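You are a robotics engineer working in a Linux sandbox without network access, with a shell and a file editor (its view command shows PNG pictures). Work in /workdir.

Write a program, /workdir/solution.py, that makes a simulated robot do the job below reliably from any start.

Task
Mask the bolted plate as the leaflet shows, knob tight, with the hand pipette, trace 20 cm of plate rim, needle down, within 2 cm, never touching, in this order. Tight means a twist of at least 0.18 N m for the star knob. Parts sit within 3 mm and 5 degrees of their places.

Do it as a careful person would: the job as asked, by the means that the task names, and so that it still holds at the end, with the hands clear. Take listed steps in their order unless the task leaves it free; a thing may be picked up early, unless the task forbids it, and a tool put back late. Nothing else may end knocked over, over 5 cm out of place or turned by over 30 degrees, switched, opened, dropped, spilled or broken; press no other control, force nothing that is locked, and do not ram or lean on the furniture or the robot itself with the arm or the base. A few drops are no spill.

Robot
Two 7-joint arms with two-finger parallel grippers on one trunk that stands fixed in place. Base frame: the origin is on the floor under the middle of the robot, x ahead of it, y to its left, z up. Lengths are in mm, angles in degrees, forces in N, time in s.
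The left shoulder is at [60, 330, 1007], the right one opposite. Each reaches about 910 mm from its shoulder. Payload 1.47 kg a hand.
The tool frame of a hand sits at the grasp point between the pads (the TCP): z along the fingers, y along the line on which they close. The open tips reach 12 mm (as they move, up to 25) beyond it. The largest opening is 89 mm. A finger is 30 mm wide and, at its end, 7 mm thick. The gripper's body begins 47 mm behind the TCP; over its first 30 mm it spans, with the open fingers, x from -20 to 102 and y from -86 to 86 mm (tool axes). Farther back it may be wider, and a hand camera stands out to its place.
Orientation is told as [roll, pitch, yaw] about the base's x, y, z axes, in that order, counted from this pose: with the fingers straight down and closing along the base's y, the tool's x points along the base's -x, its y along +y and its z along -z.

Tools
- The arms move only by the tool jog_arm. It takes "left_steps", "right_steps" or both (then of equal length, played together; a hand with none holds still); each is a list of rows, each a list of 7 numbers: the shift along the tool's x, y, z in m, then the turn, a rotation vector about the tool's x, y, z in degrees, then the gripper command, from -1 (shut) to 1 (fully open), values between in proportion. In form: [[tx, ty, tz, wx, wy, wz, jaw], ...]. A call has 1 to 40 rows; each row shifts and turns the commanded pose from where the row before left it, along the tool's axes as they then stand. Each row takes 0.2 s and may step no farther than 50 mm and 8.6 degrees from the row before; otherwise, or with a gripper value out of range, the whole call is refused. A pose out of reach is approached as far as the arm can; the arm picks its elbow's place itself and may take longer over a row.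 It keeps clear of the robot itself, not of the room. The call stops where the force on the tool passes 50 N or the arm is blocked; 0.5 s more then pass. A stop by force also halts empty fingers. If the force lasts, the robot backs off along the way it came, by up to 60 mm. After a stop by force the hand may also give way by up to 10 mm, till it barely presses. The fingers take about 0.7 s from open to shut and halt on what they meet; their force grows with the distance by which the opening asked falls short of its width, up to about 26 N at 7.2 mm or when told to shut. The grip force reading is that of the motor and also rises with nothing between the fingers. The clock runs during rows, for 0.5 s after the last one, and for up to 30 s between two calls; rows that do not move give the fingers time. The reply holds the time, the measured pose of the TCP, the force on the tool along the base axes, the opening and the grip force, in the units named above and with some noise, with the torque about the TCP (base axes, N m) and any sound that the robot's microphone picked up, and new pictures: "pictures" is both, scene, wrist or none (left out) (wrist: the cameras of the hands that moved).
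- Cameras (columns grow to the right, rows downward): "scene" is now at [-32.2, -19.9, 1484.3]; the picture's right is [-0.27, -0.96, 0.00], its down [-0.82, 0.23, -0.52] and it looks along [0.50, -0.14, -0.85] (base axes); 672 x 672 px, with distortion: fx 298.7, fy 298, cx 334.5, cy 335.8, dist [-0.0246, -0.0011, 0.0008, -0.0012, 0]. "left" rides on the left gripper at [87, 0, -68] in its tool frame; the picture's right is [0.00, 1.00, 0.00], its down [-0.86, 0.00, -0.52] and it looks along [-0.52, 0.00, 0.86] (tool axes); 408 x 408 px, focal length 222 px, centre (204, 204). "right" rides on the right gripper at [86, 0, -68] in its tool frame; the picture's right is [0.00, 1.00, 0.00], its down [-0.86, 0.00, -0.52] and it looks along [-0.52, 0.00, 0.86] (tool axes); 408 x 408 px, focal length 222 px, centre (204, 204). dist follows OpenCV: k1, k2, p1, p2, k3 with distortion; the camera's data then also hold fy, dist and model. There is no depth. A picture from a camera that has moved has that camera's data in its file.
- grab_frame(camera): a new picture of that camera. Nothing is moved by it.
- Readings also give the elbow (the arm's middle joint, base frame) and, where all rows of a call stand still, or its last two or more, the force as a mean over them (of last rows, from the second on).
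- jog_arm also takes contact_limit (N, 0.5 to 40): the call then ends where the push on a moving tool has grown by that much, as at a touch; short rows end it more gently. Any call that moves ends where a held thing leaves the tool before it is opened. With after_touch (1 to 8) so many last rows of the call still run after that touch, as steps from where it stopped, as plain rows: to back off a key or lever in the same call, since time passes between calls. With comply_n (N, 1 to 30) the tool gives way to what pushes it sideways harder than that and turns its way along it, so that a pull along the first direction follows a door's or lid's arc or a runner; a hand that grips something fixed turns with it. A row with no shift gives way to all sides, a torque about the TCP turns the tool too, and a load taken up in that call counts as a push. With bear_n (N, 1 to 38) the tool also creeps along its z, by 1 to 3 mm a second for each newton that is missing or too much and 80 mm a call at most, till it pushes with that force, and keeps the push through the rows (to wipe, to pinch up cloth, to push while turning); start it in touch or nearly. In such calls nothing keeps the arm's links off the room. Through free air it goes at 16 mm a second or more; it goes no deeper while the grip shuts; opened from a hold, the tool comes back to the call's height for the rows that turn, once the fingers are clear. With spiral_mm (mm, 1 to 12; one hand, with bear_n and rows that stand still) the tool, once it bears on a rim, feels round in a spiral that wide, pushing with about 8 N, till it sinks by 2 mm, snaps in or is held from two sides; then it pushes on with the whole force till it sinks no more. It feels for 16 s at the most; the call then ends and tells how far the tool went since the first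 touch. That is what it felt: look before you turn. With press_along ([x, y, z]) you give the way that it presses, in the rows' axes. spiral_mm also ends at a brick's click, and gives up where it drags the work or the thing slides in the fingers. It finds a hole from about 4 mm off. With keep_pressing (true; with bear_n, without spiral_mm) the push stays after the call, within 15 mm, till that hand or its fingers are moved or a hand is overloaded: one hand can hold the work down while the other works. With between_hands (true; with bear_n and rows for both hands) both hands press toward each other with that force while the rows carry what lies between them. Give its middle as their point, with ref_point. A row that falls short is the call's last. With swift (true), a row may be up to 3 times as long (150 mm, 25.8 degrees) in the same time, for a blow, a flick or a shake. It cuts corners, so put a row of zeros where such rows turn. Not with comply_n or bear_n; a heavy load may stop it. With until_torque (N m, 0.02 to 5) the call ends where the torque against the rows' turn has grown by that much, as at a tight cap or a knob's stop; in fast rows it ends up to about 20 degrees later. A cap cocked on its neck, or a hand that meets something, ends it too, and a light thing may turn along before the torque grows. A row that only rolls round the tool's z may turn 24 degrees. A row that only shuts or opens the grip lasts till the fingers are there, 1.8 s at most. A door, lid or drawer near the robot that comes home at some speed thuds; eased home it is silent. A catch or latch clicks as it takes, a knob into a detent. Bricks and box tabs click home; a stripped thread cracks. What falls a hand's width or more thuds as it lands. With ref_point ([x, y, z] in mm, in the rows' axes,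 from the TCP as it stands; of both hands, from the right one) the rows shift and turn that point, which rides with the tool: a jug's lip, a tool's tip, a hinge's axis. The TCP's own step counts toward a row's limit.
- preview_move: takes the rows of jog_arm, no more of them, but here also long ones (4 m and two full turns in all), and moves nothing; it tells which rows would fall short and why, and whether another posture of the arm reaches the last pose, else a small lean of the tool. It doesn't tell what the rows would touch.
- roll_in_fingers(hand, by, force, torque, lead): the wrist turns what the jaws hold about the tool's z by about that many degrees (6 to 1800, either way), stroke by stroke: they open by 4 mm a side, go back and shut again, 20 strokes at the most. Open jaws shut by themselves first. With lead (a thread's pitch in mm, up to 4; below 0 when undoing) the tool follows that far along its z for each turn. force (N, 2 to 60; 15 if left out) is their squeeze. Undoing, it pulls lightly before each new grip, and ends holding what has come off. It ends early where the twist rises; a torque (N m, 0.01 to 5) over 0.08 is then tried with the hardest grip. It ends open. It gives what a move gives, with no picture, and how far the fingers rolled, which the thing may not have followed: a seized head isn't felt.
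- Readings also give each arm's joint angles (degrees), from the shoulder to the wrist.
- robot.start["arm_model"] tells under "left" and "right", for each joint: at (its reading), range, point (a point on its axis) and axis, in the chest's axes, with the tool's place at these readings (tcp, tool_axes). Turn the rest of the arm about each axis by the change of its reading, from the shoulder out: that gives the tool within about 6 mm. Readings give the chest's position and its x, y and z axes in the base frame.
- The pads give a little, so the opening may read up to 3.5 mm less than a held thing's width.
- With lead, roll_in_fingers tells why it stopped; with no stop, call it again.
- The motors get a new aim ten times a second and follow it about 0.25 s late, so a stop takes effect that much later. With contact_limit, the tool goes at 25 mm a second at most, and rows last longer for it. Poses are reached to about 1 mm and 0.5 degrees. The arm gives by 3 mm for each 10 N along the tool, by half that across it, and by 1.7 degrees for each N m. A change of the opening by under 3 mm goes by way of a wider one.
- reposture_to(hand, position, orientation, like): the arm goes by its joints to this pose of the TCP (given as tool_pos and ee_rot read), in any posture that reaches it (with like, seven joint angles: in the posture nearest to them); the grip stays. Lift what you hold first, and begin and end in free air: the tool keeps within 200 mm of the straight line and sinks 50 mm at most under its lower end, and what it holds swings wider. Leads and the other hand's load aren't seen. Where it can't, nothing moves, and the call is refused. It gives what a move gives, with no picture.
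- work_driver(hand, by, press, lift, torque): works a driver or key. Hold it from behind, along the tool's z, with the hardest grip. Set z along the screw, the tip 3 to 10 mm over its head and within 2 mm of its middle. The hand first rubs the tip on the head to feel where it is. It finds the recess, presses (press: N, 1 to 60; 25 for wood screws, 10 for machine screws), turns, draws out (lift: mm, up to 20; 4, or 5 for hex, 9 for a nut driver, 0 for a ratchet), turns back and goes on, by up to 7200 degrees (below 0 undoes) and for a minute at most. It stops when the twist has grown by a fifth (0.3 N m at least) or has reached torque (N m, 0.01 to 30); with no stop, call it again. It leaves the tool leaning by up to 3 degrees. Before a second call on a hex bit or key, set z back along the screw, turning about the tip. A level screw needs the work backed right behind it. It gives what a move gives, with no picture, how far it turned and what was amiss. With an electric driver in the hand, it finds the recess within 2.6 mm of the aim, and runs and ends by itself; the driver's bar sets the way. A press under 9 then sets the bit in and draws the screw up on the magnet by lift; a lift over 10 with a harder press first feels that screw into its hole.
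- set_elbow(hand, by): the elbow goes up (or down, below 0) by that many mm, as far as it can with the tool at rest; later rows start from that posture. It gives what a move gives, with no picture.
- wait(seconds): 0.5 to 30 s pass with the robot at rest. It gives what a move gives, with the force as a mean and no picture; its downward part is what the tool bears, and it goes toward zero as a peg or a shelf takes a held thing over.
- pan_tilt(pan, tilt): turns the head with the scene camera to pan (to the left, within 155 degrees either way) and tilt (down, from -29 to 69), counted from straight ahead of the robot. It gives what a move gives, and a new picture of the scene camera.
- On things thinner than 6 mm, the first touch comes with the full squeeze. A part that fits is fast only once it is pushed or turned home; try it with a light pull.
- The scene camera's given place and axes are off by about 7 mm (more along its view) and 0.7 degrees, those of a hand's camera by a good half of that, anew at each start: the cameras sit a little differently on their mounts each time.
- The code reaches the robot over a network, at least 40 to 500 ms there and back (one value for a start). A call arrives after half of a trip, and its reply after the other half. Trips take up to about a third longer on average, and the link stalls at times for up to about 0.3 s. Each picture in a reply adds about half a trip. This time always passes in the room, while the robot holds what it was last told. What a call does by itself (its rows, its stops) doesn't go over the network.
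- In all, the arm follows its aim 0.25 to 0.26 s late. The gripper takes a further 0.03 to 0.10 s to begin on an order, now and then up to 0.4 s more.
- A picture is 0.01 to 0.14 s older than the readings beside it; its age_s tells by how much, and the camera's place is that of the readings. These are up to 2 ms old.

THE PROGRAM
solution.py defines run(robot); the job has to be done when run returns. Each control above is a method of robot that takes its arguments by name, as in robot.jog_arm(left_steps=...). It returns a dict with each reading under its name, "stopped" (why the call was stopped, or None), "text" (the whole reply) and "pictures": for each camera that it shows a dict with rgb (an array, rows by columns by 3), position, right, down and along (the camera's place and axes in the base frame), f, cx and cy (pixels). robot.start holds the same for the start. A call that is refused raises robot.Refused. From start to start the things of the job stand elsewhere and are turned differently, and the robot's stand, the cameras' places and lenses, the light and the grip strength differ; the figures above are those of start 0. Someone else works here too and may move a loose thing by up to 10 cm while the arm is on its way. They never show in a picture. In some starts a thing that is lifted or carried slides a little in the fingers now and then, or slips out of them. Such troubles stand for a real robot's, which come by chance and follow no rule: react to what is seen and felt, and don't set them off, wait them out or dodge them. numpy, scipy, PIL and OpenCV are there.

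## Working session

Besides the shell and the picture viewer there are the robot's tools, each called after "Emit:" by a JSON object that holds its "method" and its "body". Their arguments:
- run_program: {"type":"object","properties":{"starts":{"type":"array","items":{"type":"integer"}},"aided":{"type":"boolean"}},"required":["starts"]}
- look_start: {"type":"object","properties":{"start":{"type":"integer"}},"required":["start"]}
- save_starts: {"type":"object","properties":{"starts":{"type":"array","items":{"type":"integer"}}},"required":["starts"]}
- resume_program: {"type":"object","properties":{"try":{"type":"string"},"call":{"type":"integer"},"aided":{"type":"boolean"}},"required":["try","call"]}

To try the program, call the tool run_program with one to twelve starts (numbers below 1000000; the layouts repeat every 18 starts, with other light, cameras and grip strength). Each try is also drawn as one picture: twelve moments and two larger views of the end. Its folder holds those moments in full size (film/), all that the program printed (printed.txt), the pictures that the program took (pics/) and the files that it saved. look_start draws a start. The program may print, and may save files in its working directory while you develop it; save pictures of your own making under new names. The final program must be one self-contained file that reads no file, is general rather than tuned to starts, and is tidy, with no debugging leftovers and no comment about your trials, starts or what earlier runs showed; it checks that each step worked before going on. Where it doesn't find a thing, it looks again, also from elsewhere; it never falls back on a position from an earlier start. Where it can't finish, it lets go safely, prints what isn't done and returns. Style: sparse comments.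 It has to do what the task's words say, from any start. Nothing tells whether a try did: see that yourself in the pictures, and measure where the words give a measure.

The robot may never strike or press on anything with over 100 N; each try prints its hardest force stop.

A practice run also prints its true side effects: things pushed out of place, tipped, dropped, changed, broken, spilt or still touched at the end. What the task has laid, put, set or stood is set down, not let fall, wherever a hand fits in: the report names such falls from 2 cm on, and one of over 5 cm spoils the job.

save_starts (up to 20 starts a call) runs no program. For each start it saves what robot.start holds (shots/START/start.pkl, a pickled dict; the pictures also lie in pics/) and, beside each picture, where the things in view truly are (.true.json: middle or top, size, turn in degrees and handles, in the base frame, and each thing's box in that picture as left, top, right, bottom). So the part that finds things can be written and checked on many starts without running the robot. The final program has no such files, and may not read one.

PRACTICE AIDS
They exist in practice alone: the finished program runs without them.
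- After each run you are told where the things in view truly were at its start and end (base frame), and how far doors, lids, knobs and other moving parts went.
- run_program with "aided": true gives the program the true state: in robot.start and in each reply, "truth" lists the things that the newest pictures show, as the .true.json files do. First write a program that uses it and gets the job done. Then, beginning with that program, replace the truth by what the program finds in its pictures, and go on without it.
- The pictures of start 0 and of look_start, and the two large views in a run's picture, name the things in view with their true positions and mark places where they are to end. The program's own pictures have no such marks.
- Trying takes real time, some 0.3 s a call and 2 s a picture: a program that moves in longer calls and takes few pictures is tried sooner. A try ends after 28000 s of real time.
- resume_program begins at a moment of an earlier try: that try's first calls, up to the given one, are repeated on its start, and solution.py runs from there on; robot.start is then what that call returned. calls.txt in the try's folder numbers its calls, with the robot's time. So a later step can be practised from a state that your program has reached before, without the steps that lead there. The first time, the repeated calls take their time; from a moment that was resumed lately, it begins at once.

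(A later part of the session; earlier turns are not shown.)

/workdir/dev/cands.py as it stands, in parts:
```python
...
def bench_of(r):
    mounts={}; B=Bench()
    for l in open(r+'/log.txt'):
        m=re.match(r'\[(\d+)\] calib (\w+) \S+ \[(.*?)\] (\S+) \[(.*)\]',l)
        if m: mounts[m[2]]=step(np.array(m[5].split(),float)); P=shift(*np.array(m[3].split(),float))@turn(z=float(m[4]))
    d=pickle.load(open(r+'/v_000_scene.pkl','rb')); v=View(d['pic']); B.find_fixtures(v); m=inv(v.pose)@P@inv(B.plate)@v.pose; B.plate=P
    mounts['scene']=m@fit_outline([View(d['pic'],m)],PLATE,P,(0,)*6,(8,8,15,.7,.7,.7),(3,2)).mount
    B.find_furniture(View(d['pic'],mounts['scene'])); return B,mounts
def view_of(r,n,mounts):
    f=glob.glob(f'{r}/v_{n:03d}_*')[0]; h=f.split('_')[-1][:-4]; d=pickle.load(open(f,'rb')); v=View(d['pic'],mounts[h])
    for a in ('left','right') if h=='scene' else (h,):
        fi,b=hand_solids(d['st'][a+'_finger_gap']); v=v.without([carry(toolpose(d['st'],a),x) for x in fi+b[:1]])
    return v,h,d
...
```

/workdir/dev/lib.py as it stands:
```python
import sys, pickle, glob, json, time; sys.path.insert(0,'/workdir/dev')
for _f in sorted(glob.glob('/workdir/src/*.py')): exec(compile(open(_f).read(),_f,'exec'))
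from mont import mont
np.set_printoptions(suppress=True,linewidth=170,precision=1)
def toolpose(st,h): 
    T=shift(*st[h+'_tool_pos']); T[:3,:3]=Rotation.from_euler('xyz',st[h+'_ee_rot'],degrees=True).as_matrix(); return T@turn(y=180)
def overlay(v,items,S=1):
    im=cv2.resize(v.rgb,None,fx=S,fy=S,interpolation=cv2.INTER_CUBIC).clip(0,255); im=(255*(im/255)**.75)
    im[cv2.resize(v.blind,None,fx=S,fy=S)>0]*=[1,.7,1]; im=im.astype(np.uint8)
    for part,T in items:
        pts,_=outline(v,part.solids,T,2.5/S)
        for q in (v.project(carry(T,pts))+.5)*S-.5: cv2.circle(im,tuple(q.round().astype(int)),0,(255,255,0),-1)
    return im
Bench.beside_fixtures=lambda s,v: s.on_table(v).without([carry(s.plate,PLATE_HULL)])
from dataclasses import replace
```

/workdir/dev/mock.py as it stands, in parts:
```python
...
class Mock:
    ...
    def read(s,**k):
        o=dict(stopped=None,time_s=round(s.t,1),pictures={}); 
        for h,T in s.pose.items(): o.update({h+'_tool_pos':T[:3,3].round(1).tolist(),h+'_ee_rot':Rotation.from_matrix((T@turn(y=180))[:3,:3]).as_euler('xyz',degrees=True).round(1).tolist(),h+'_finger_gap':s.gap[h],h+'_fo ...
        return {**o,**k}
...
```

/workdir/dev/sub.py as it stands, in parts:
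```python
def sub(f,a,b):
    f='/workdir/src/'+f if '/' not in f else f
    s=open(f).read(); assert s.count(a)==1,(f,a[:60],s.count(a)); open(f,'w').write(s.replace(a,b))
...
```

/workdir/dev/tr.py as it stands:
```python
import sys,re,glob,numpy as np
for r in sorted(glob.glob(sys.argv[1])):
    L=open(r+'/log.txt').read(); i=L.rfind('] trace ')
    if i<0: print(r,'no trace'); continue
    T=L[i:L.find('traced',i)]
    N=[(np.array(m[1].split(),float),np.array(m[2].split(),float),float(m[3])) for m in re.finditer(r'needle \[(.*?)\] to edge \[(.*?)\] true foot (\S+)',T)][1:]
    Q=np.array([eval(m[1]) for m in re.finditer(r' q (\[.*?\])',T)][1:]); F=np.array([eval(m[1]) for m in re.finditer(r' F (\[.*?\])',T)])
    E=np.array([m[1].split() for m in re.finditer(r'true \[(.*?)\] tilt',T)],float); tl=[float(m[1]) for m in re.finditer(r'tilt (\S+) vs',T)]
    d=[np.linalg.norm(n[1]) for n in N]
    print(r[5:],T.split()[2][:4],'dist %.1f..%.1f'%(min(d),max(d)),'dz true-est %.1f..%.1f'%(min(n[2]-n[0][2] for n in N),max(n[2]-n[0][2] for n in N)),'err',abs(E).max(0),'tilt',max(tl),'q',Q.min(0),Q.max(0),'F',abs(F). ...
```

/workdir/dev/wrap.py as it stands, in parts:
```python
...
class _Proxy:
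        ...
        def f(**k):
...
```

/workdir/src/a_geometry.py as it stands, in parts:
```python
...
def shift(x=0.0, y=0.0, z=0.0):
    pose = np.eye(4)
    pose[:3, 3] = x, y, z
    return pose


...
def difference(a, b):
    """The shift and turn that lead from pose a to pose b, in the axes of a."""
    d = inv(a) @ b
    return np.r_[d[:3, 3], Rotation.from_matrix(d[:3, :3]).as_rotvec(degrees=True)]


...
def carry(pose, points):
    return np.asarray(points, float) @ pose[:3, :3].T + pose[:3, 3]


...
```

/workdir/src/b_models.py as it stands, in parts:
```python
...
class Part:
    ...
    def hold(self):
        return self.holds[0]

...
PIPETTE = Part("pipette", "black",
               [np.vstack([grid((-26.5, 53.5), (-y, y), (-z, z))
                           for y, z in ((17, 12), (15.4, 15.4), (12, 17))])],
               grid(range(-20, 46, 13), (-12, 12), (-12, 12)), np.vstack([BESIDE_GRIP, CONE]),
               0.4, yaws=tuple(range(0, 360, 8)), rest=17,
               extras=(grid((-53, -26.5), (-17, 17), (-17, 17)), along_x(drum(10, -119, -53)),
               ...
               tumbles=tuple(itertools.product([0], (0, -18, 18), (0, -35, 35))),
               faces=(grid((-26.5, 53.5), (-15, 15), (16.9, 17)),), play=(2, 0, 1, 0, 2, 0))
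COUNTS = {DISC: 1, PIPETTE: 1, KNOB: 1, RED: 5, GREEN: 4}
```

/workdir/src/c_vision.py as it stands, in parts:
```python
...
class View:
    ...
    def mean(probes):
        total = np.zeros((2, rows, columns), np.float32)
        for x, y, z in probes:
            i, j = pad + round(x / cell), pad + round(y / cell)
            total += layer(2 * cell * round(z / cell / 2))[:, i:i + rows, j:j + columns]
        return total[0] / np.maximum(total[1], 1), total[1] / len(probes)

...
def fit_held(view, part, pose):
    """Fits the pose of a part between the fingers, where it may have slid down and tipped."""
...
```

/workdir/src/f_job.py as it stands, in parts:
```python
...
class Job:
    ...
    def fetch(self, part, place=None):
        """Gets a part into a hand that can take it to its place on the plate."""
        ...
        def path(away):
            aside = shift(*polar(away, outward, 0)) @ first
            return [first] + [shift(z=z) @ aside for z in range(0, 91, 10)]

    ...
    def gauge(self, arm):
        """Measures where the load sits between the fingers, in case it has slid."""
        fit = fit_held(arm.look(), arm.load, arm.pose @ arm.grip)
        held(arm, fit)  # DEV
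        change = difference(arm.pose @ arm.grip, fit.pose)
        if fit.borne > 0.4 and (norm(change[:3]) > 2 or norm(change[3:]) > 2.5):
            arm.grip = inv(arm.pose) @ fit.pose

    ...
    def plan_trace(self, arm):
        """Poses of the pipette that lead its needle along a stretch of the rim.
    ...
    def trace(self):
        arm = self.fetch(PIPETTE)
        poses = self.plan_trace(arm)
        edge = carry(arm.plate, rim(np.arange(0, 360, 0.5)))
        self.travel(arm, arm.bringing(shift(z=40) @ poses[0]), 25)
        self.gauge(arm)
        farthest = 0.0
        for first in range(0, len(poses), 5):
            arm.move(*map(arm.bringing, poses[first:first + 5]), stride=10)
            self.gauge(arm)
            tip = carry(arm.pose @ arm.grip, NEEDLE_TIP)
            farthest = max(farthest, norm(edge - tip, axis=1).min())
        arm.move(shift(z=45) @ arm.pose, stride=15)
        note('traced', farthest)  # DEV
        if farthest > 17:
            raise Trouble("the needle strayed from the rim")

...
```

View /workdir/dev/o.png

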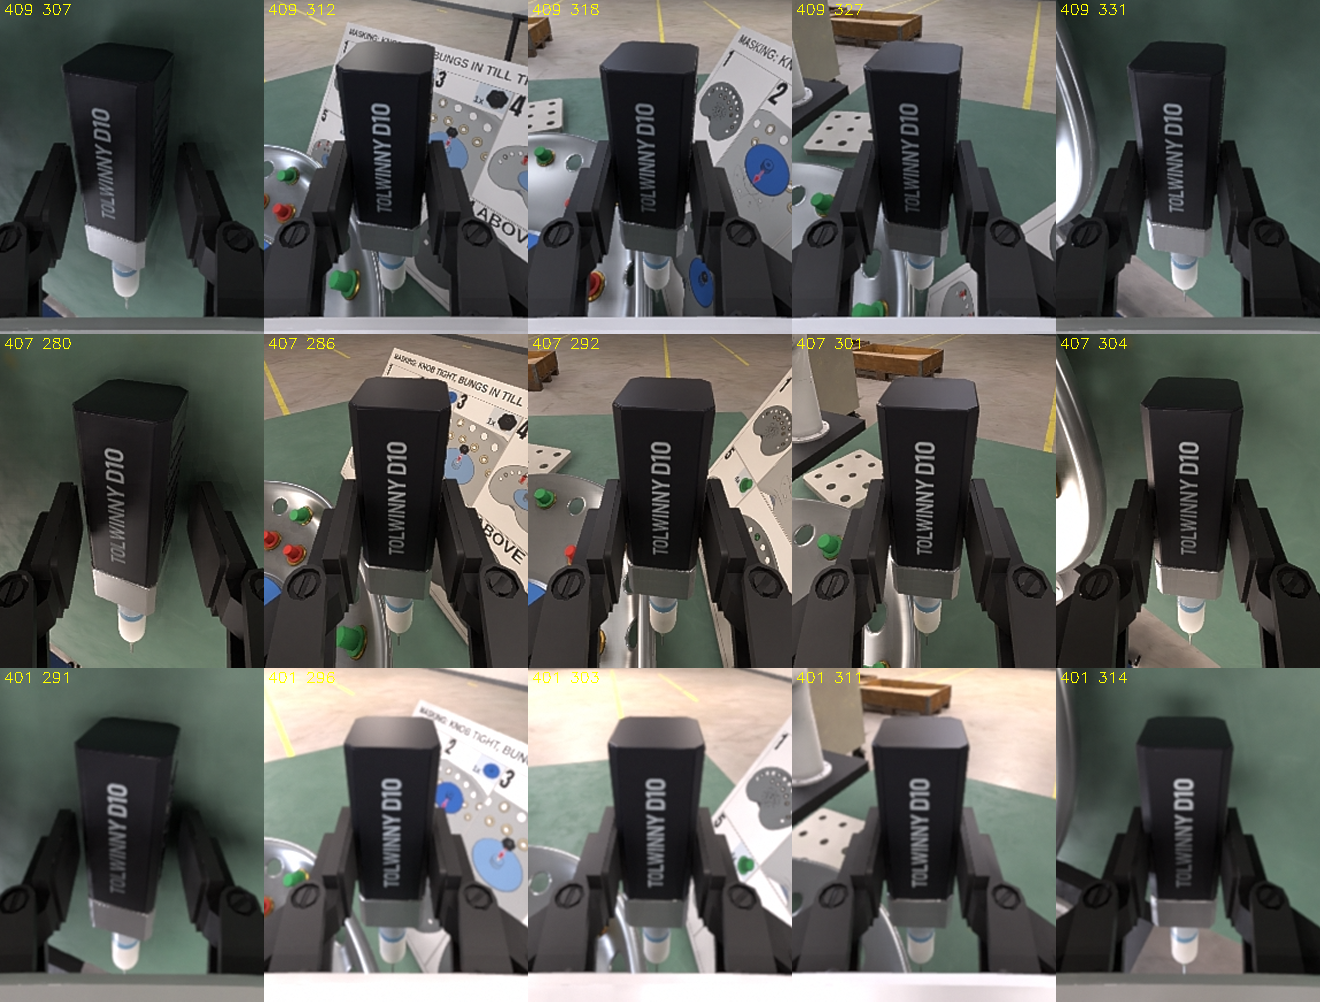

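Emit:
{"method": "run_program", "body": {"starts": [407,409,401], "aided": true}}

```text
start 407: the program ran to its end; ended at 775 s after 286 calls; force stops 0; side effects: none; picture: runs/027_start407/film.png
truly, at the start (base frame, mm): masking disc middle [617.0, 208.0, 751.0], turned -90.0 degrees; star knob middle [421.0, -554.0, 752.0], turned -65.0 degrees; masking bung middle [280.0, 272.0, 762.0], turned -109.0 degrees; masking bung middle [265.0, 226.0, 762.0], turned -109.0 degrees; masking bung middle [250.0, 181.0, 762.0], turned -109.0 degrees; masking bung middle [326.0, 256.0, 762.0], turned -109.0 degrees; masking bung middle [311.0, 211.0, 762.0], turned -109.0 degrees; masking bung middle [295.0, 165.0, 762.0], turned -109.0 degrees; masking bung middle [371.0, 241.0, 762.0], turned -109.0 degrees; masking bung middle [356.0, 196.0, 762.0], turned -109.0 degrees; masking bung middle [341.0, 150.0, 762.0], turned -109.0 degrees; hand pipette middle [461.0, -434.0, 757.0], turned -57.0 degrees; bolted seat plate middle [413.0, -150.0, 791.0], turned -90.0 degrees; plug rack middle [311.0, 211.0, 748.0], turned -109.0 degrees
truly, at the end (base frame, mm): masking disc middle [414.0, -150.0, 784.0], turned -90.0 degrees; star knob middle [415.0, -150.0, 807.0], turned -57.0 degrees; masking bung middle [490.0, -54.0, 790.0], turned -139.0 degrees; masking bung middle [524.0, -150.0, 790.0], turned 176.0 degrees; masking bung middle [515.0, -98.0, 790.0], turned -170.0 degrees; masking bung middle [490.0, -246.0, 790.0], turned 177.0 degrees; masking bung middle [515.0, -202.0, 790.0], turned -167.0 degrees; masking bung middle [541.0, -247.0, 810.0], turned 143.0 degrees; masking bung middle [427.0, -331.0, 812.0], turned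 -168.0 degrees; masking bung middle [541.0, -53.0, 810.0], turned -132.0 degrees; masking bung middle [427.0, 31.0, 812.0], turned -169.0 degrees; hand pipette middle [459.0, -431.0, 757.0], turned -58.0 degrees; bolted seat plate middle [413.0, -150.0, 791.0], turned -90.0 degrees
cpu 163 sim 775.4 pics 69

start 409: the program ran to its end; ended at 909 s after 310 calls; force stops 0; side effects: none; picture: runs/027_start409/film.png
truly, at the start (base frame, mm): masking disc middle [548.0, 166.0, 751.0], turned -116.0 degrees; star knob middle [250.0, -452.0, 752.0], turned -54.0 degrees; masking bung middle [258.0, 284.0, 762.0], turned -76.0 degrees; masking bung middle [269.0, 237.0, 762.0], turned -76.0 degrees; masking bung middle [280.0, 190.0, 762.0], turned -76.0 degrees; masking bung middle [304.0, 295.0, 762.0], turned -76.0 degrees; masking bung middle [316.0, 248.0, 762.0], turned -76.0 degrees; masking bung middle [327.0, 201.0, 762.0], turned -76.0 degrees; masking bung middle [351.0, 306.0, 762.0], turned -76.0 degrees; masking bung middle [362.0, 259.0, 762.0], turned -76.0 degrees; masking bung middle [374.0, 213.0, 762.0], turned -76.0 degrees; hand pipette middle [448.0, -442.0, 757.0], turned -59.0 degrees; bolted seat plate middle [413.0, -150.0, 791.0], turned -90.0 degrees; plug rack middle [316.0, 248.0, 748.0], turned -76.0 degrees; leaflet middle [705.0, -176.0, 873.0], turned -80.0 degrees
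truly, at the end (base frame, mm): masking disc middle [415.0, -150.0, 784.0], turned -131.0 degrees; star knob middle [415.0, -150.0, 807.0], turned -58.0 degrees; masking bung middle [490.0, -54.0, 790.0], turned -89.0 degrees; masking bung middle [524.0, -150.0, 790.0], turned -165.0 degrees; masking bung middle [515.0, -98.0, 790.0], turned -137.0 degrees; masking bung middle [490.0, -246.0, 790.0], turned -137.0 degrees; masking bung middle [515.0, -202.0, 790.0], turned -120.0 degrees; masking bung middle [541.0, -53.0, 810.0], turned -96.0 degrees; masking bung middle [427.0, -331.0, 812.0], turned -122.0 degrees; masking bung middle [427.0, 31.0, 812.0], turned -106.0 degrees; masking bung middle [541.0, -247.0, 810.0], turned -131.0 degrees; hand pipette middle [449.0, -442.0, 757.0], turned -58.0 degrees; bolted seat plate middle [413.0, -150.0, 791.0], turned -90.0 degrees
cpu 177 sim 909.1 pics 75

start 401: the program ran to its end; ended at 790 s after 295 calls; force stops 0; side effects: none; picture: runs/027_start401/film.png
truly, at the start (base frame, mm): masking disc middle [571.0, 217.0, 751.0], turned -57.0 degrees; star knob middle [350.0, -603.0, 752.0], turned -98.0 degrees; masking bung middle [245.0, 201.0, 762.0], turned -88.0 degrees; masking bung middle [247.0, 153.0, 762.0], turned -88.0 degrees; masking bung middle [249.0, 105.0, 762.0], turned -88.0 degrees; masking bung middle [293.0, 203.0, 762.0], turned -88.0 degrees; masking bung middle [295.0, 155.0, 762.0], turned -88.0 degrees; masking bung middle [297.0, 107.0, 762.0], turned -88.0 degrees; masking bung middle [341.0, 205.0, 762.0], turned -88.0 degrees; masking bung middle [343.0, 157.0, 762.0], turned -88.0 degrees; masking bung middle [345.0, 109.0, 762.0], turned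 -88.0 degrees; hand pipette middle [348.0, -462.0, 757.0], turned -73.0 degrees; bolted seat plate middle [413.0, -150.0, 791.0], turned -90.0 degrees; leaflet middle [746.0, -168.0, 873.0], turned -93.0 degrees; plug rack middle [295.0, 155.0, 748.0], turned -88.0 degrees
truly, at the end (base frame, mm): masking disc middle [415.0, -151.0, 784.0], turned -72.0 degrees; star knob middle [415.0, -150.0, 807.0], turned -61.0 degrees; masking bung middle [524.0, -150.0, 790.0], turned -162.0 degrees; masking bung middle [515.0, -98.0, 790.0], turned -101.0 degrees; masking bung middle [490.0, -246.0, 790.0], turned -176.0 degrees; masking bung middle [515.0, -202.0, 790.0], turned -161.0 degrees; masking bung middle [490.0, -54.0, 790.0], turned -86.0 degrees; masking bung middle [427.0, 31.0, 812.0], turned -179.0 degrees; masking bung middle [541.0, -53.0, 810.0], turned -108.0 degrees; masking bung middle [541.0, -247.0, 810.0], turned 172.0 degrees; masking bung middle [427.0, -331.0, 812.0], turned 154.0 degrees; hand pipette middle [348.0, -460.0, 757.0], turned -72.0 degrees; bolted seat plate middle [413.0, -150.0, 791.0], turned -90.0 degrees
cpu 159 sim 790.2 pics 70
```

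```bash
cd /workdir && python3 dev/tr.py 'runs/027_*'; for s in 407 409 401; do echo == $s; sed -n '/plan pipette/,$p' runs/027_start$s/log.txt | grep -E "^\[" | cut -c1-190; done
```

```text
027_start401 1.04 dist 9.0..12.3 dz true-est -0.1..0.8 err [1.  0.5 3.7] tilt 1.0 q [  22   21  -42   86   94   98 -141] [  28   46  -26  127  104  116 -126] F 4.8
027_start407 0.82 dist 9.3..10.7 dz true-est -2.9..-0.2 err [1.8 0.6 5.7] tilt 1.0 q [ -15   18  -10   79   77   95 -143] [   2   47    3  124   91  107 -123] F 3.3
027_start409 1.67 dist 9.2..11.8 dz true-est -0.4..0.8 err [0.5 1.4 3.6] tilt 1.0 q [ -56   18   31   86   59   82 -144] [ -24   49   38  128   86   89 -120] F 4.0
== 407
[57] plan pipette right 10.7 [ 502.4 -408.2  756.6] [454.6 -10.7 775.6  18.6  11.8  43.1]
[58]   seen pipette [ 461.5 -433.8  756.6] err [ 0.5  0.2 -0.4] 10.8
[59]   close pipette [ 461.3 -433.7  756.6] err [ 0.3  0.3 -0.4] 82.4 -0.8 0.3 8.0
[59] trace 0.822036158973297 [array([ 562.6, -300. ,  836. ]), array([577.3, -26.1, 838.3])] [57, 114]
[60]    needle [ 560.5 -298.6  876.4] to edge [ 0.5 -5.  48.7] true foot 876.0
[60]   gauge [ 0.7 -3.7  1.2] 0.49 gap 34.7 true [-0.6 -0.5 -5.7] tilt 1 vs 0.3
[61]    needle [ 581.2 -265.6  838.9] to edge [ 6.1 -2.7  8.4] true foot 838.0
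[61]   gauge [-0.5 -1.  -0.1] 0.52 gap 34.7 true [-1.5 -0.5 -2.8] tilt 1 vs 0.4
[62]    needle [ 591.5 -222.3  842.2] to edge [ 5.9 -1.2  7.5] true foot 842.0
[62]   gauge [-1.2 -0.5 -0.6] 0.52 gap 34.7 true [-1.3 -0.4 -2.7] tilt 1 vs 0.3
[63]    needle [ 593.6 -178.8  846.1] to edge [ 5.8 -0.4  7.2] true foot 845.0
[63]   gauge [-0.5 -0.8 -0.9] 0.54 gap 34.7 true [-1.6 -0.4 -3.2] tilt 1 vs 0.2
[64]    needle [ 593.6 -141.1  848.3] to edge [ 5.8 -0.1  8.5] true foot 848.0
[64]   gauge [-0.6 -0.2 -1.1] 0.55 gap 34.7 true [-1.8 -0.6 -2.8] tilt 1 vs 0.2
[65]    needle [ 592.4 -100.9  845.4] to edge [4.5 1.1 8.3] true foot 845.0
[65]   gauge [-0.8 -0.1 -0.9] 0.54 gap 34.7 true [-1.1 -0.2 -2.9] tilt 1 vs 0.4
[66]    needle [589.6 -58.3 840.4] to edge [6.7 2.1 7.9] true foot 840.0
[66]   gauge [-1.1 -0.5 -0.3] 0.63 gap 34.7 true [-1.6 -0.3 -2.5] tilt 1 vs 0.3
[67]    needle [573.5 -22.5 838.9] to edge [3.  2.2 9.5] true foot 836.0
[67]   gauge [ 1.4  0.9 -1.9] 0.57 gap 34.7 true [-1.4 -0.5 -2.9] tilt 1 vs 0.4
[67] traced 12.173660185009116
[68]   gauge [-1.  -1.2 -0.3] 0.48 gap 34.7 true [-1.8 -0.2 -3. ] tilt 89 vs 89.7
[68]   put [ 0.9 -0.1  3.1]
[69]   left pipette 0.45 [ 1.1  4.2 -0. ]
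== 409
[63] plan pipette right 10.0 [ 489.8 -418.4  756.5] [443.7 -12.3 775.5  18.8  11.5  43.7]
[64]   seen pipette [ 448.6 -443.4  756.5] err [ 0.6 -1.4 -0.5] 10.1
[65]   close pipette [ 448.2 -443.4  756.5] err [ 0.2 -1.4 -0.5] 85.6 -0.5 0.9 9.0
[65] trace 1.6722996298101722 [array([ 553.2, -315.4,  834. ]), array([582.5, -42.4, 839.6])] [53, 109]
[66]    needle [ 553.9 -316.3  874.2] to edge [ 2.2 -8.3 48.3] true foot 874.0
[66]   gauge [ 0.5 -2.8  0.8] 0.54 gap 36.2 true [ 0.3 -0.5 -3.6] tilt 0 vs 0.2
[67]    needle [ 572.8 -284.   837.4] to edge [ 5.  -2.8  8.6] true foot 837.0
[67]   gauge [0.1 1.  0.3] 0.55 gap 36.2 true [-0.4 -1.1 -1.4] tilt 1 vs 0.2
[68]    needle [ 587.9 -241.6  841.5] to edge [ 5.  -1.8  8.9] true foot 842.0
[68]   gauge [ 0.2  0.  -0. ] 0.57 gap 36.2 true [-0.2 -0.5 -1.8] tilt 0 vs 0.1
[69]    needle [ 594.6 -198.6  845.3] to edge [ 6.9 -1.1  8.2] true foot 845.0
[69]   gauge [0.  1.  0.2] 0.6 gap 36.2 true [-0.3 -0.6 -1.2] tilt 1 vs 0.2
[70]    needle [ 591.  -158.3  848.5] to edge [3.4 0.2 8.7] true foot 849.0
[70]   gauge [-0.   0.4  0.1] 0.56 gap 36.2 true [-0.5 -0.7 -1.2] tilt 1 vs 0.4
[71]    needle [ 594.6 -119.7  848.3] to edge [6.9 0.6 9.6] true foot 848.0
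[71]   gauge [ 0.4  0.9 -0.1] 0.55 gap 36.2 true [ 0.1 -0.8 -1.3] tilt 0 vs 0.4
[72]    needle [588.9 -77.8 843.3] to edge [3.6 1.3 8.8] true foot 843.0
[72]   gauge [0.  0.5 0.3] 0.58 gap 36.2 true [-0.3 -1.4 -1.9] tilt 1 vs 0.3
[73]    needle [583.3 -43.9 838.2] to edge [5.3 2.4 7.1] true foot 839.0
[73]   gauge [-0.1  0.6  0.2] 0.54 gap 36.2 true [-0.3 -0.9 -1.6] tilt 0 vs 0.2
[73] traced 12.424151278530298
[74]   gauge [-0.7 -3.3  3.1] 0.37 gap 36.2 true [-0.5 -1.2 -2.1] tilt 89 vs 89.8
[74]   put [0.5 0.7 2.8]
[75]   left pipette 0.51 [1. 2. 0.]
== 401
[58] plan pipette right 4.8 [ 393.1 -447.7  756.4] [355.9 -20.1 773.   14.4   4.2  36.4]
[59]   seen pipette [ 347.6 -462.4  756.4] err [-0.4 -0.4 -0.6] 4.7
[60]   close pipette [ 347.4 -461.7  756.4] err [-0.6  0.3 -0.6] 70.6 0.4 0.8 5.7
[60] trace 1.0420424034621838 [array([ 585.4, -249.4,  840.3]), array([546.4,  22.5, 832.9])] [58, 115]
[61]    needle [ 585.6 -249.2  878. ] to edge [ 4.3 -6.1 45.9] true foot 878.0
[61]   gauge [-0.1 -3.6  1.1] 0.78 gap 34.1 true [-0.1 -0.5 -3.7] tilt 0 vs 0.2
[62]    needle [ 592.8 -213.7  845.8] to edge [ 6.4 -1.5 10.4] true foot 846.0
[62]   gauge [-0.1 -0.3 -0.1] 0.78 gap 34.1 true [ 0.  -0.  -1.5] tilt 1 vs 0.2
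[63]    needle [ 593.2 -173.3  847.1] to edge [ 5.7 -0.2  8.1] true foot 847.0
[63]   gauge [-0.3  0.6 -0.2] 0.8 gap 34.1 true [-0.4  0.3 -0.7] tilt 1 vs 0.3
[64]    needle [ 592.7 -133.8  847.8] to edge [5.2 0.5 8.3] true foot 848.0
[64]   gauge [ 0.7 -0.2  0. ] 0.79 gap 34.1 true [ 0.9  0.  -1.2] tilt 1 vs 0.1
[65]    needle [591.4 -95.9 844.1] to edge [4.4 1.4 7.7] true foot 844.0
[65]   gauge [ 0.3 -0.  -0.1] 0.81 gap 34.1 true [ 0.2 -0.1 -1.1] tilt 1 vs 0.2
[66]    needle [586.9 -50.6 840.8] to edge [6.5 2.5 9.1] true foot 841.0
[66]   gauge [-0.1 -0.1 -0.1] 0.81 gap 34.1 true [ 0.1  0.4 -0.9] tilt 1 vs 0.3
[67]    needle [567.7  -8.1 835.9] to edge [4.9 3.2 7.9] true foot 836.0
[67]   gauge [-0.4  0.1 -0.2] 0.77 gap 34.1 true [-0.2 -0.2 -0.9] tilt 1 vs 0.3
[68]    needle [546.4  21.6 833.2] to edge [3.4 3.6 8.8] true foot 834.0
[68]   gauge [-0.8 -0.4  0.2] 0.7 gap 34.1 true [-1.  -0.4 -1.2] tilt 1 vs 0.1
[68] traced 13.121326104585386
[69]   gauge [-0.   0.3  0.1] 0.58 gap 34.1 true [-0.5  0.2 -0.6] tilt 89 vs 90.1
[69]   put [0.3 0.1 2.5]
[70]   left pipette 0.61 [1.  2.2 0. ]
```

```bash
cd /workdir && cat > dev/v2.py <<'EOF'
exec(open('/workdir/dev/cands.py').read().split('def one')[0])
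PLAYS=[(2,0,1,0,2,0),(2,0,1,3,2,0),(2,0.2,1.5,3,2,0)]
def one(r):
    L=open(r+'/log.txt').read(); B,mounts=bench_of(r)
    m=list(re.finditer(r'\[(\d+)\] +close pipette .*\] (\S+) (\S+) (\S+) (\S+)',L))
    if not m: return r+' none'
    m=m[0]; ns=[int(k[1])-1 for k in re.finditer(r'\[(\d+)\] +gauge',L[m.end():])]
    out=r[-8:]+f' up {float(m[5]):4.1f}'
    for play in PLAYS:
        PIPETTE.play=play; grip=shift(float(m[3]),0,float(m[5]))@PIPETTE.hold.grip; E=[];Bo=[];Z=[];R=[]
        for n in ns:
            v,h,d=view_of(r,n,mounts); tool=toolpose(d['st'],h); f=fit_held(v,PIPETTE,tool@grip); c=difference(tool@grip,f.pose)
            if f.borne>.4 and (norm(c[:3])>2 or norm(c[3:])>2.5): grip=inv(tool)@f.pose
            t=[t for t in d['truth'] or [] if 'pipette' in t['name']]
            if not t: continue
            P=tool@grip; E.append(P[:3,:3].T@(t[0]['centre']-carry(P,[-48.5,0,0]))); Bo.append(f.borne); R.append(difference(PIPETTE.hold.grip,grip)[3])
        E=abs(np.array(E)); out+=f' | b {min(Bo):.2f} {np.mean(Bo):.2f} e {E.max(0)} roll {max(R,key=abs):5.1f}'
    return out
from multiprocessing import Pool
with Pool(2) as P:
    for l in P.imap(one,sorted(sum((glob.glob(a) for a in sys.argv[1:]),[]))): print(l,flush=True)
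EOF
python3 dev/v2.py 'runs/027_*' 'runs/019_*' 'runs/020_*' 'runs/016_*'
```

```text
_start14 up  2.5 | b 0.55 0.70 e [1.5 0.9 3.6] roll   0.0 | b 0.56 0.73 e [1.  0.8 2.3] roll   2.9 | b 0.57 0.76 e [1.5 0.9 3.6] roll  -0.4
_start16 up  1.9 | b 0.56 0.74 e [0.4 0.6 1.9] roll  -0.0 | b 0.58 0.75 e [0.5 0.6 1.9] roll  -0.4 | b 0.62 0.77 e [0.4 0.9 2. ] roll  -0.8
_start18 up  5.3 | b 0.62 0.70 e [2.  0.5 3.5] roll  -0.0 | b 0.63 0.70 e [1.8 0.5 3.5] roll  -1.2 | b 0.67 0.74 e [3.9 1.5 3.5] roll  -2.9
_start19 up  0.3 | b 0.58 0.68 e [1.2 0.6 1.2] roll   0.0 | b 0.65 0.72 e [1.2 0.8 1.2] roll  -2.7 | b 0.68 0.78 e [1.2 0.6 1.2] roll   0.0
_start21 up  0.3 | b 0.59 0.70 e [1.  0.7 0.5] roll   0.0 | b 0.58 0.71 e [1.  0.7 0.5] roll   0.0 | b 0.65 0.76 e [1.  0.7 0.5] roll   0.0
_start22 up  0.5 | b 0.62 0.73 e [1.2 0.6 1.3] roll   0.0 | b 0.62 0.76 e [1.2 0.6 1.3] roll   0.0 | b 0.66 0.80 e [1.2 0.6 1.3] roll   0.0
_start27 up  0.5 | b 0.60 0.77 e [0.8 0.3 2.1] roll   0.0 | b 0.64 0.78 e [0.7 0.3 1.4] roll   2.7 | b 0.67 0.80 e [0.8 0.7 2.1] roll  -1.1
_start28 up  1.0 | b 0.64 0.76 e [0.8 0.8 0.9] roll   0.0 | b 0.67 0.77 e [0.8 0.8 0.9] roll  -1.5 | b 0.67 0.78 e [0.8 0.8 0.9] roll   0.0
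_start30 up  2.7 | b 0.65 0.74 e [0.6 0.7 1.8] roll   0.0 | b 0.65 0.75 e [0.6 0.7 2.6] roll  -0.1 | b 0.69 0.77 e [0.6 1.1 2.7] roll  -0.6
_start31 up  7.6 | b 0.44 0.59 e [0.9 1.1 2.8] roll  -0.0 | b 0.53 0.63 e [1.1 1.5 2.4] roll  -4.7 | b 0.61 0.75 e [0.6 2.5 2.4] roll  -6.8
_start32 up  1.8 | b 0.59 0.64 e [1.7 1.  2.1] roll   0.0 | b 0.61 0.67 e [1.4 1.1 1.9] roll  -3.2 | b 0.66 0.78 e [1.3 1.8 1.3] roll  -2.3
_start39 up  0.6 | b 0.61 0.77 e [0.7 0.6 0.6] roll   0.0 | b 0.63 0.79 e [0.9 0.6 0.6] roll   3.0 | b 0.69 0.82 e [0.9 0.9 0.6] roll   3.0
Still running in the background as job /tmp/bash_jobs.1000/340289dade96 (pid 10086).
```

```bash
tail -n +13 /tmp/bash_jobs.1000/340289dade96/stdout
```

```text
start101 up  8.2 | b 0.53 0.55 e [1.2 1.6 1.4] roll   0.0 | b 0.56 0.60 e [1.  1.7 1.7] roll  -5.9 | b 0.67 0.72 e [1.4 1.7 1.1] roll -10.1
start102 up  2.0 | b 0.63 0.75 e [0.8 0.6 1.7] roll  -0.0 | b 0.67 0.76 e [0.8 0.7 1.2] roll  -2.6 | b 0.68 0.77 e [0.9 0.8 1.2] roll  -1.7
start103 up  7.9 | b 0.55 0.65 e [0.9 1.  1.1] roll  -0.0 | b 0.61 0.77 e [1.  0.9 1.1] roll  -4.6 | b 0.62 0.78 e [1.  0.8 1.1] roll  -4.9
start104 up  3.2 | b 0.57 0.73 e [0.7 0.8 0.9] roll   0.0 | b 0.63 0.74 e [0.7 0.8 0.9] roll   3.8 | b 0.64 0.75 e [0.7 0.8 1. ] roll   2.5
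start105 up  1.4 | b 0.66 0.72 e [1.2 0.5 0.7] roll   0.0 | b 0.68 0.74 e [1.2 0.7 2.5] roll  -4.8 | b 0.73 0.76 e [1.2 0.6 2.5] roll   2.5
start106 up  2.9 | b 0.62 0.76 e [0.6 0.7 2.5] roll   0.0 | b 0.63 0.76 e [0.6 0.7 2.5] roll  -0.3 | b 0.63 0.78 e [0.6 0.6 2.5] roll  -0.2
start107 up  0.3 | b 0.64 0.72 e [1.1 0.7 0.7] roll   0.0 | b 0.63 0.73 e [0.9 0.7 2.6] roll   2.6 | b 0.65 0.77 e [1.1 0.7 0.7] roll   0.0
start108 up  6.6 | b 0.57 0.70 e [1.8 0.6 2.3] roll  -0.0 | b 0.58 0.72 e [1.8 0.6 2. ] roll  -3.3 | b 0.67 0.75 e [1.8 1.4 2.1] roll   1.6
start109 up -0.2 | b 0.61 0.66 e [1.1 0.7 1.7] roll  -0.0 | b 0.60 0.67 e [1.1 0.7 1.7] roll  -0.2 | b 0.69 0.78 e [1.1 1.3 1.6] roll  -0.7
start110 up  2.8 | b 0.60 0.65 e [1.  0.5 2.4] roll  -0.0 | b 0.62 0.67 e [1.5 0.6 2.1] roll  -1.9 | b 0.63 0.77 e [1.  0.9 1.8] roll  -0.6
start111 up -0.0 | b 0.63 0.77 e [1.4 0.8 1.1] roll   0.0 | b 0.65 0.78 e [1.4 0.8 1.1] roll   0.0 | b 0.66 0.79 e [1.4 0.8 1.1] roll   3.3
start112 up  2.2 | b 0.63 0.78 e [1.4 0.8 1.1] roll   0.0 | b 0.64 0.79 e [1.4 0.8 1.1] roll   0.0 | b 0.64 0.79 e [1.4 0.8 1.1] roll   0.0
start113 up  4.2 | b 0.61 0.75 e [0.7 0.9 0.8] roll   0.0 | b 0.63 0.78 e [0.7 1.  1.1] roll  -2.1 | b 0.68 0.80 e [0.6 1.1 0.4] roll  -2.3
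start114 up -1.0 | b 0.64 0.73 e [0.4 0.5 0.6] roll   0.0 | b 0.65 0.74 e [0.4 0.5 0.6] roll   0.0 | b 0.70 0.76 e [0.4 0.5 0.6] roll   0.0
start115 up  0.2 | b 0.66 0.78 e [1.  0.7 2.3] roll   0.0 | b 0.67 0.78 e [0.9 0.6 2.3] roll   0.4 | b 0.70 0.79 e [0.9 0.7 2.3] roll   0.3
start116 up  0.3 | b 0.58 0.66 e [1.2 0.4 0.8] roll   0.0 | b 0.62 0.68 e [0.9 0.5 1.3] roll  -4.6 | b 0.63 0.74 e [1.2 0.4 0.8] roll   0.0
start117 up  0.6 | b 0.61 0.70 e [1.6 0.5 1.8] roll   0.0 | b 0.64 0.74 e [0.6 0.3 1.3] roll  -3.3 | b 0.65 0.76 e [1.6 0.5 1.8] roll   0.0
start118 up -0.0 | b 0.65 0.75 e [1.3 0.5 1. ] roll   0.0 | b 0.66 0.78 e [0.5 0.4 1. ] roll  -2.3 | b 0.67 0.79 e [1.3 0.5 1. ] roll   0.0
start201 up  2.0 | b 0.59 0.74 e [1.1 0.6 1.7] roll   0.0 | b 0.61 0.75 e [1.  0.6 1.7] roll  -3.1 | b 0.62 0.77 e [1.1 0.6 1.7] roll   0.0
start202 up  0.3 | b 0.56 0.71 e [0.6 0.6 0.9] roll   0.0 | b 0.58 0.73 e [0.6 0.7 2.7] roll   4.3 | b 0.63 0.78 e [0.6 0.7 2.1] roll   0.2
start203 up  5.8 | b 0.55 0.72 e [0.9 0.6 0.5] roll   0.0 | b 0.62 0.77 e [0.8 0.6 0.8] roll  -2.8 | b 0.67 0.78 e [0.8 0.9 0.5] roll  -3.3
start204 up  0.2 | b 0.66 0.74 e [1.2 0.9 1.5] roll   0.0 | b 0.66 0.75 e [1.2 0.9 1.5] roll   0.0 | b 0.66 0.78 e [1.2 0.9 1.5] roll   0.0
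start205 up -1.5 | b 0.65 0.79 e [0.6 0.4 1. ] roll  -0.0 | b 0.67 0.80 e [0.6 0.4 1. ] roll   1.4 | b 0.69 0.81 e [0.6 0.4 1. ] roll  -0.5
start206 up -0.6 | b 0.59 0.77 e [0.9 0.7 0.7] roll   0.0 | b 0.59 0.78 e [0.9 0.7 0.7] roll   0.0 | b 0.65 0.79 e [0.9 0.7 0.7] roll   0.0
start401 up  5.7 | b 0.57 0.76 e [1.  0.5 1.4] roll  -0.0 | b 0.55 0.77 e [1.  0.5 1.5] roll  -1.7 | b 0.57 0.78 e [1.  0.9 1.5] roll  -2.8
start407 up  8.0 | b 0.48 0.53 e [1.7 0.6 2.7] roll  -0.0 | b 0.54 0.60 e [1.1 1.4 2.9] roll   4.9 | b 0.61 0.75 e [1.  1.6 4.9] roll  -7.1
start409 up  9.0 | b 0.36 0.54 e [0.6 1.4 2. ] roll   0.0 | b 0.46 0.57 e [0.6 1.4 1.9] roll   3.6 | b 0.63 0.69 e [0.7 1.7 2.8] roll -11.1
```

```bash
cd /workdir && sed -i 's/^PLAYS=.*/PLAYS=[(2,0.1,1,3,2,0),(2,0.2,1,2,2,0)]/' dev/v2.py && timeout 570 python3 dev/v2.py 'runs/027_*' 'runs/019_start10[138]' 'runs/016_start18' 'runs/016_start3[12]' 'runs/020_start20[23]'
```

```text
_start18 up  5.3 | b 0.66 0.74 e [1.7 1.  3.5] roll  -2.2 | b 0.67 0.74 e [3.9 1.5 3.5] roll  -2.8
_start31 up  7.6 | b 0.61 0.75 e [0.5 1.  4.5] roll  -6.3 | b 0.62 0.75 e [0.6 1.6 2.6] roll  -7.0
_start32 up  1.8 | b 0.66 0.76 e [1.7 1.7 2.2] roll  -0.4 | b 0.66 0.78 e [1.3 1.8 1.3] roll  -2.2
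start101 up  8.2 | b 0.67 0.71 e [1.3 0.7 1.7] roll -11.1 | b 0.67 0.72 e [1.4 1.6 1.1] roll  -9.9
start103 up  7.9 | b 0.61 0.78 e [1.  0.8 1.1] roll  -4.8 | b 0.62 0.78 e [1.  0.8 1.1] roll  -4.8
start108 up  6.6 | b 0.64 0.74 e [1.8 0.7 2.1] roll  -1.8 | b 0.67 0.75 e [1.8 1.4 2.1] roll   1.6
start202 up  0.3 | b 0.63 0.78 e [0.6 0.6 0.9] roll   0.0 | b 0.63 0.78 e [0.6 0.6 0.9] roll   0.0
start203 up  5.8 | b 0.66 0.78 e [0.8 0.9 0.5] roll  -3.1 | b 0.67 0.78 e [0.8 0.6 0.5] roll  -3.2
start401 up  5.7 | b 0.57 0.78 e [1.  0.8 1.5] roll  -2.4 | b 0.57 0.78 e [1.  0.9 1.5] roll  -2.7
start407 up  8.0 | b 0.60 0.75 e [1.  1.2 4.8] roll  -6.2 | b 0.61 0.75 e [1.  1.6 4.9] roll  -7.0
start409 up  9.0 | b 0.59 0.66 e [0.7 0.9 3. ] roll -11.3 | b 0.63 0.70 e [0.6 2.1 2.9] roll  -9.5
```

```bash
cd /workdir && python3 - <<'EOF'
import sys; sys.path.insert(0,'dev')
from sub import *
sub('b_models.py','play=(2, 0, 1, 0, 2, 0))','play=(2, 0.1, 1, 3, 2, 0))')
sub('f_job.py','''        arm = self.fetch(PIPETTE)
        poses = self.plan_trace(arm)
''','''        arm = self.fetch(PIPETTE)
        self.gauge(arm)
        poses = self.plan_trace(arm)
''')
EOF
bash dev/build.sh
```

```text
(no output)
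```

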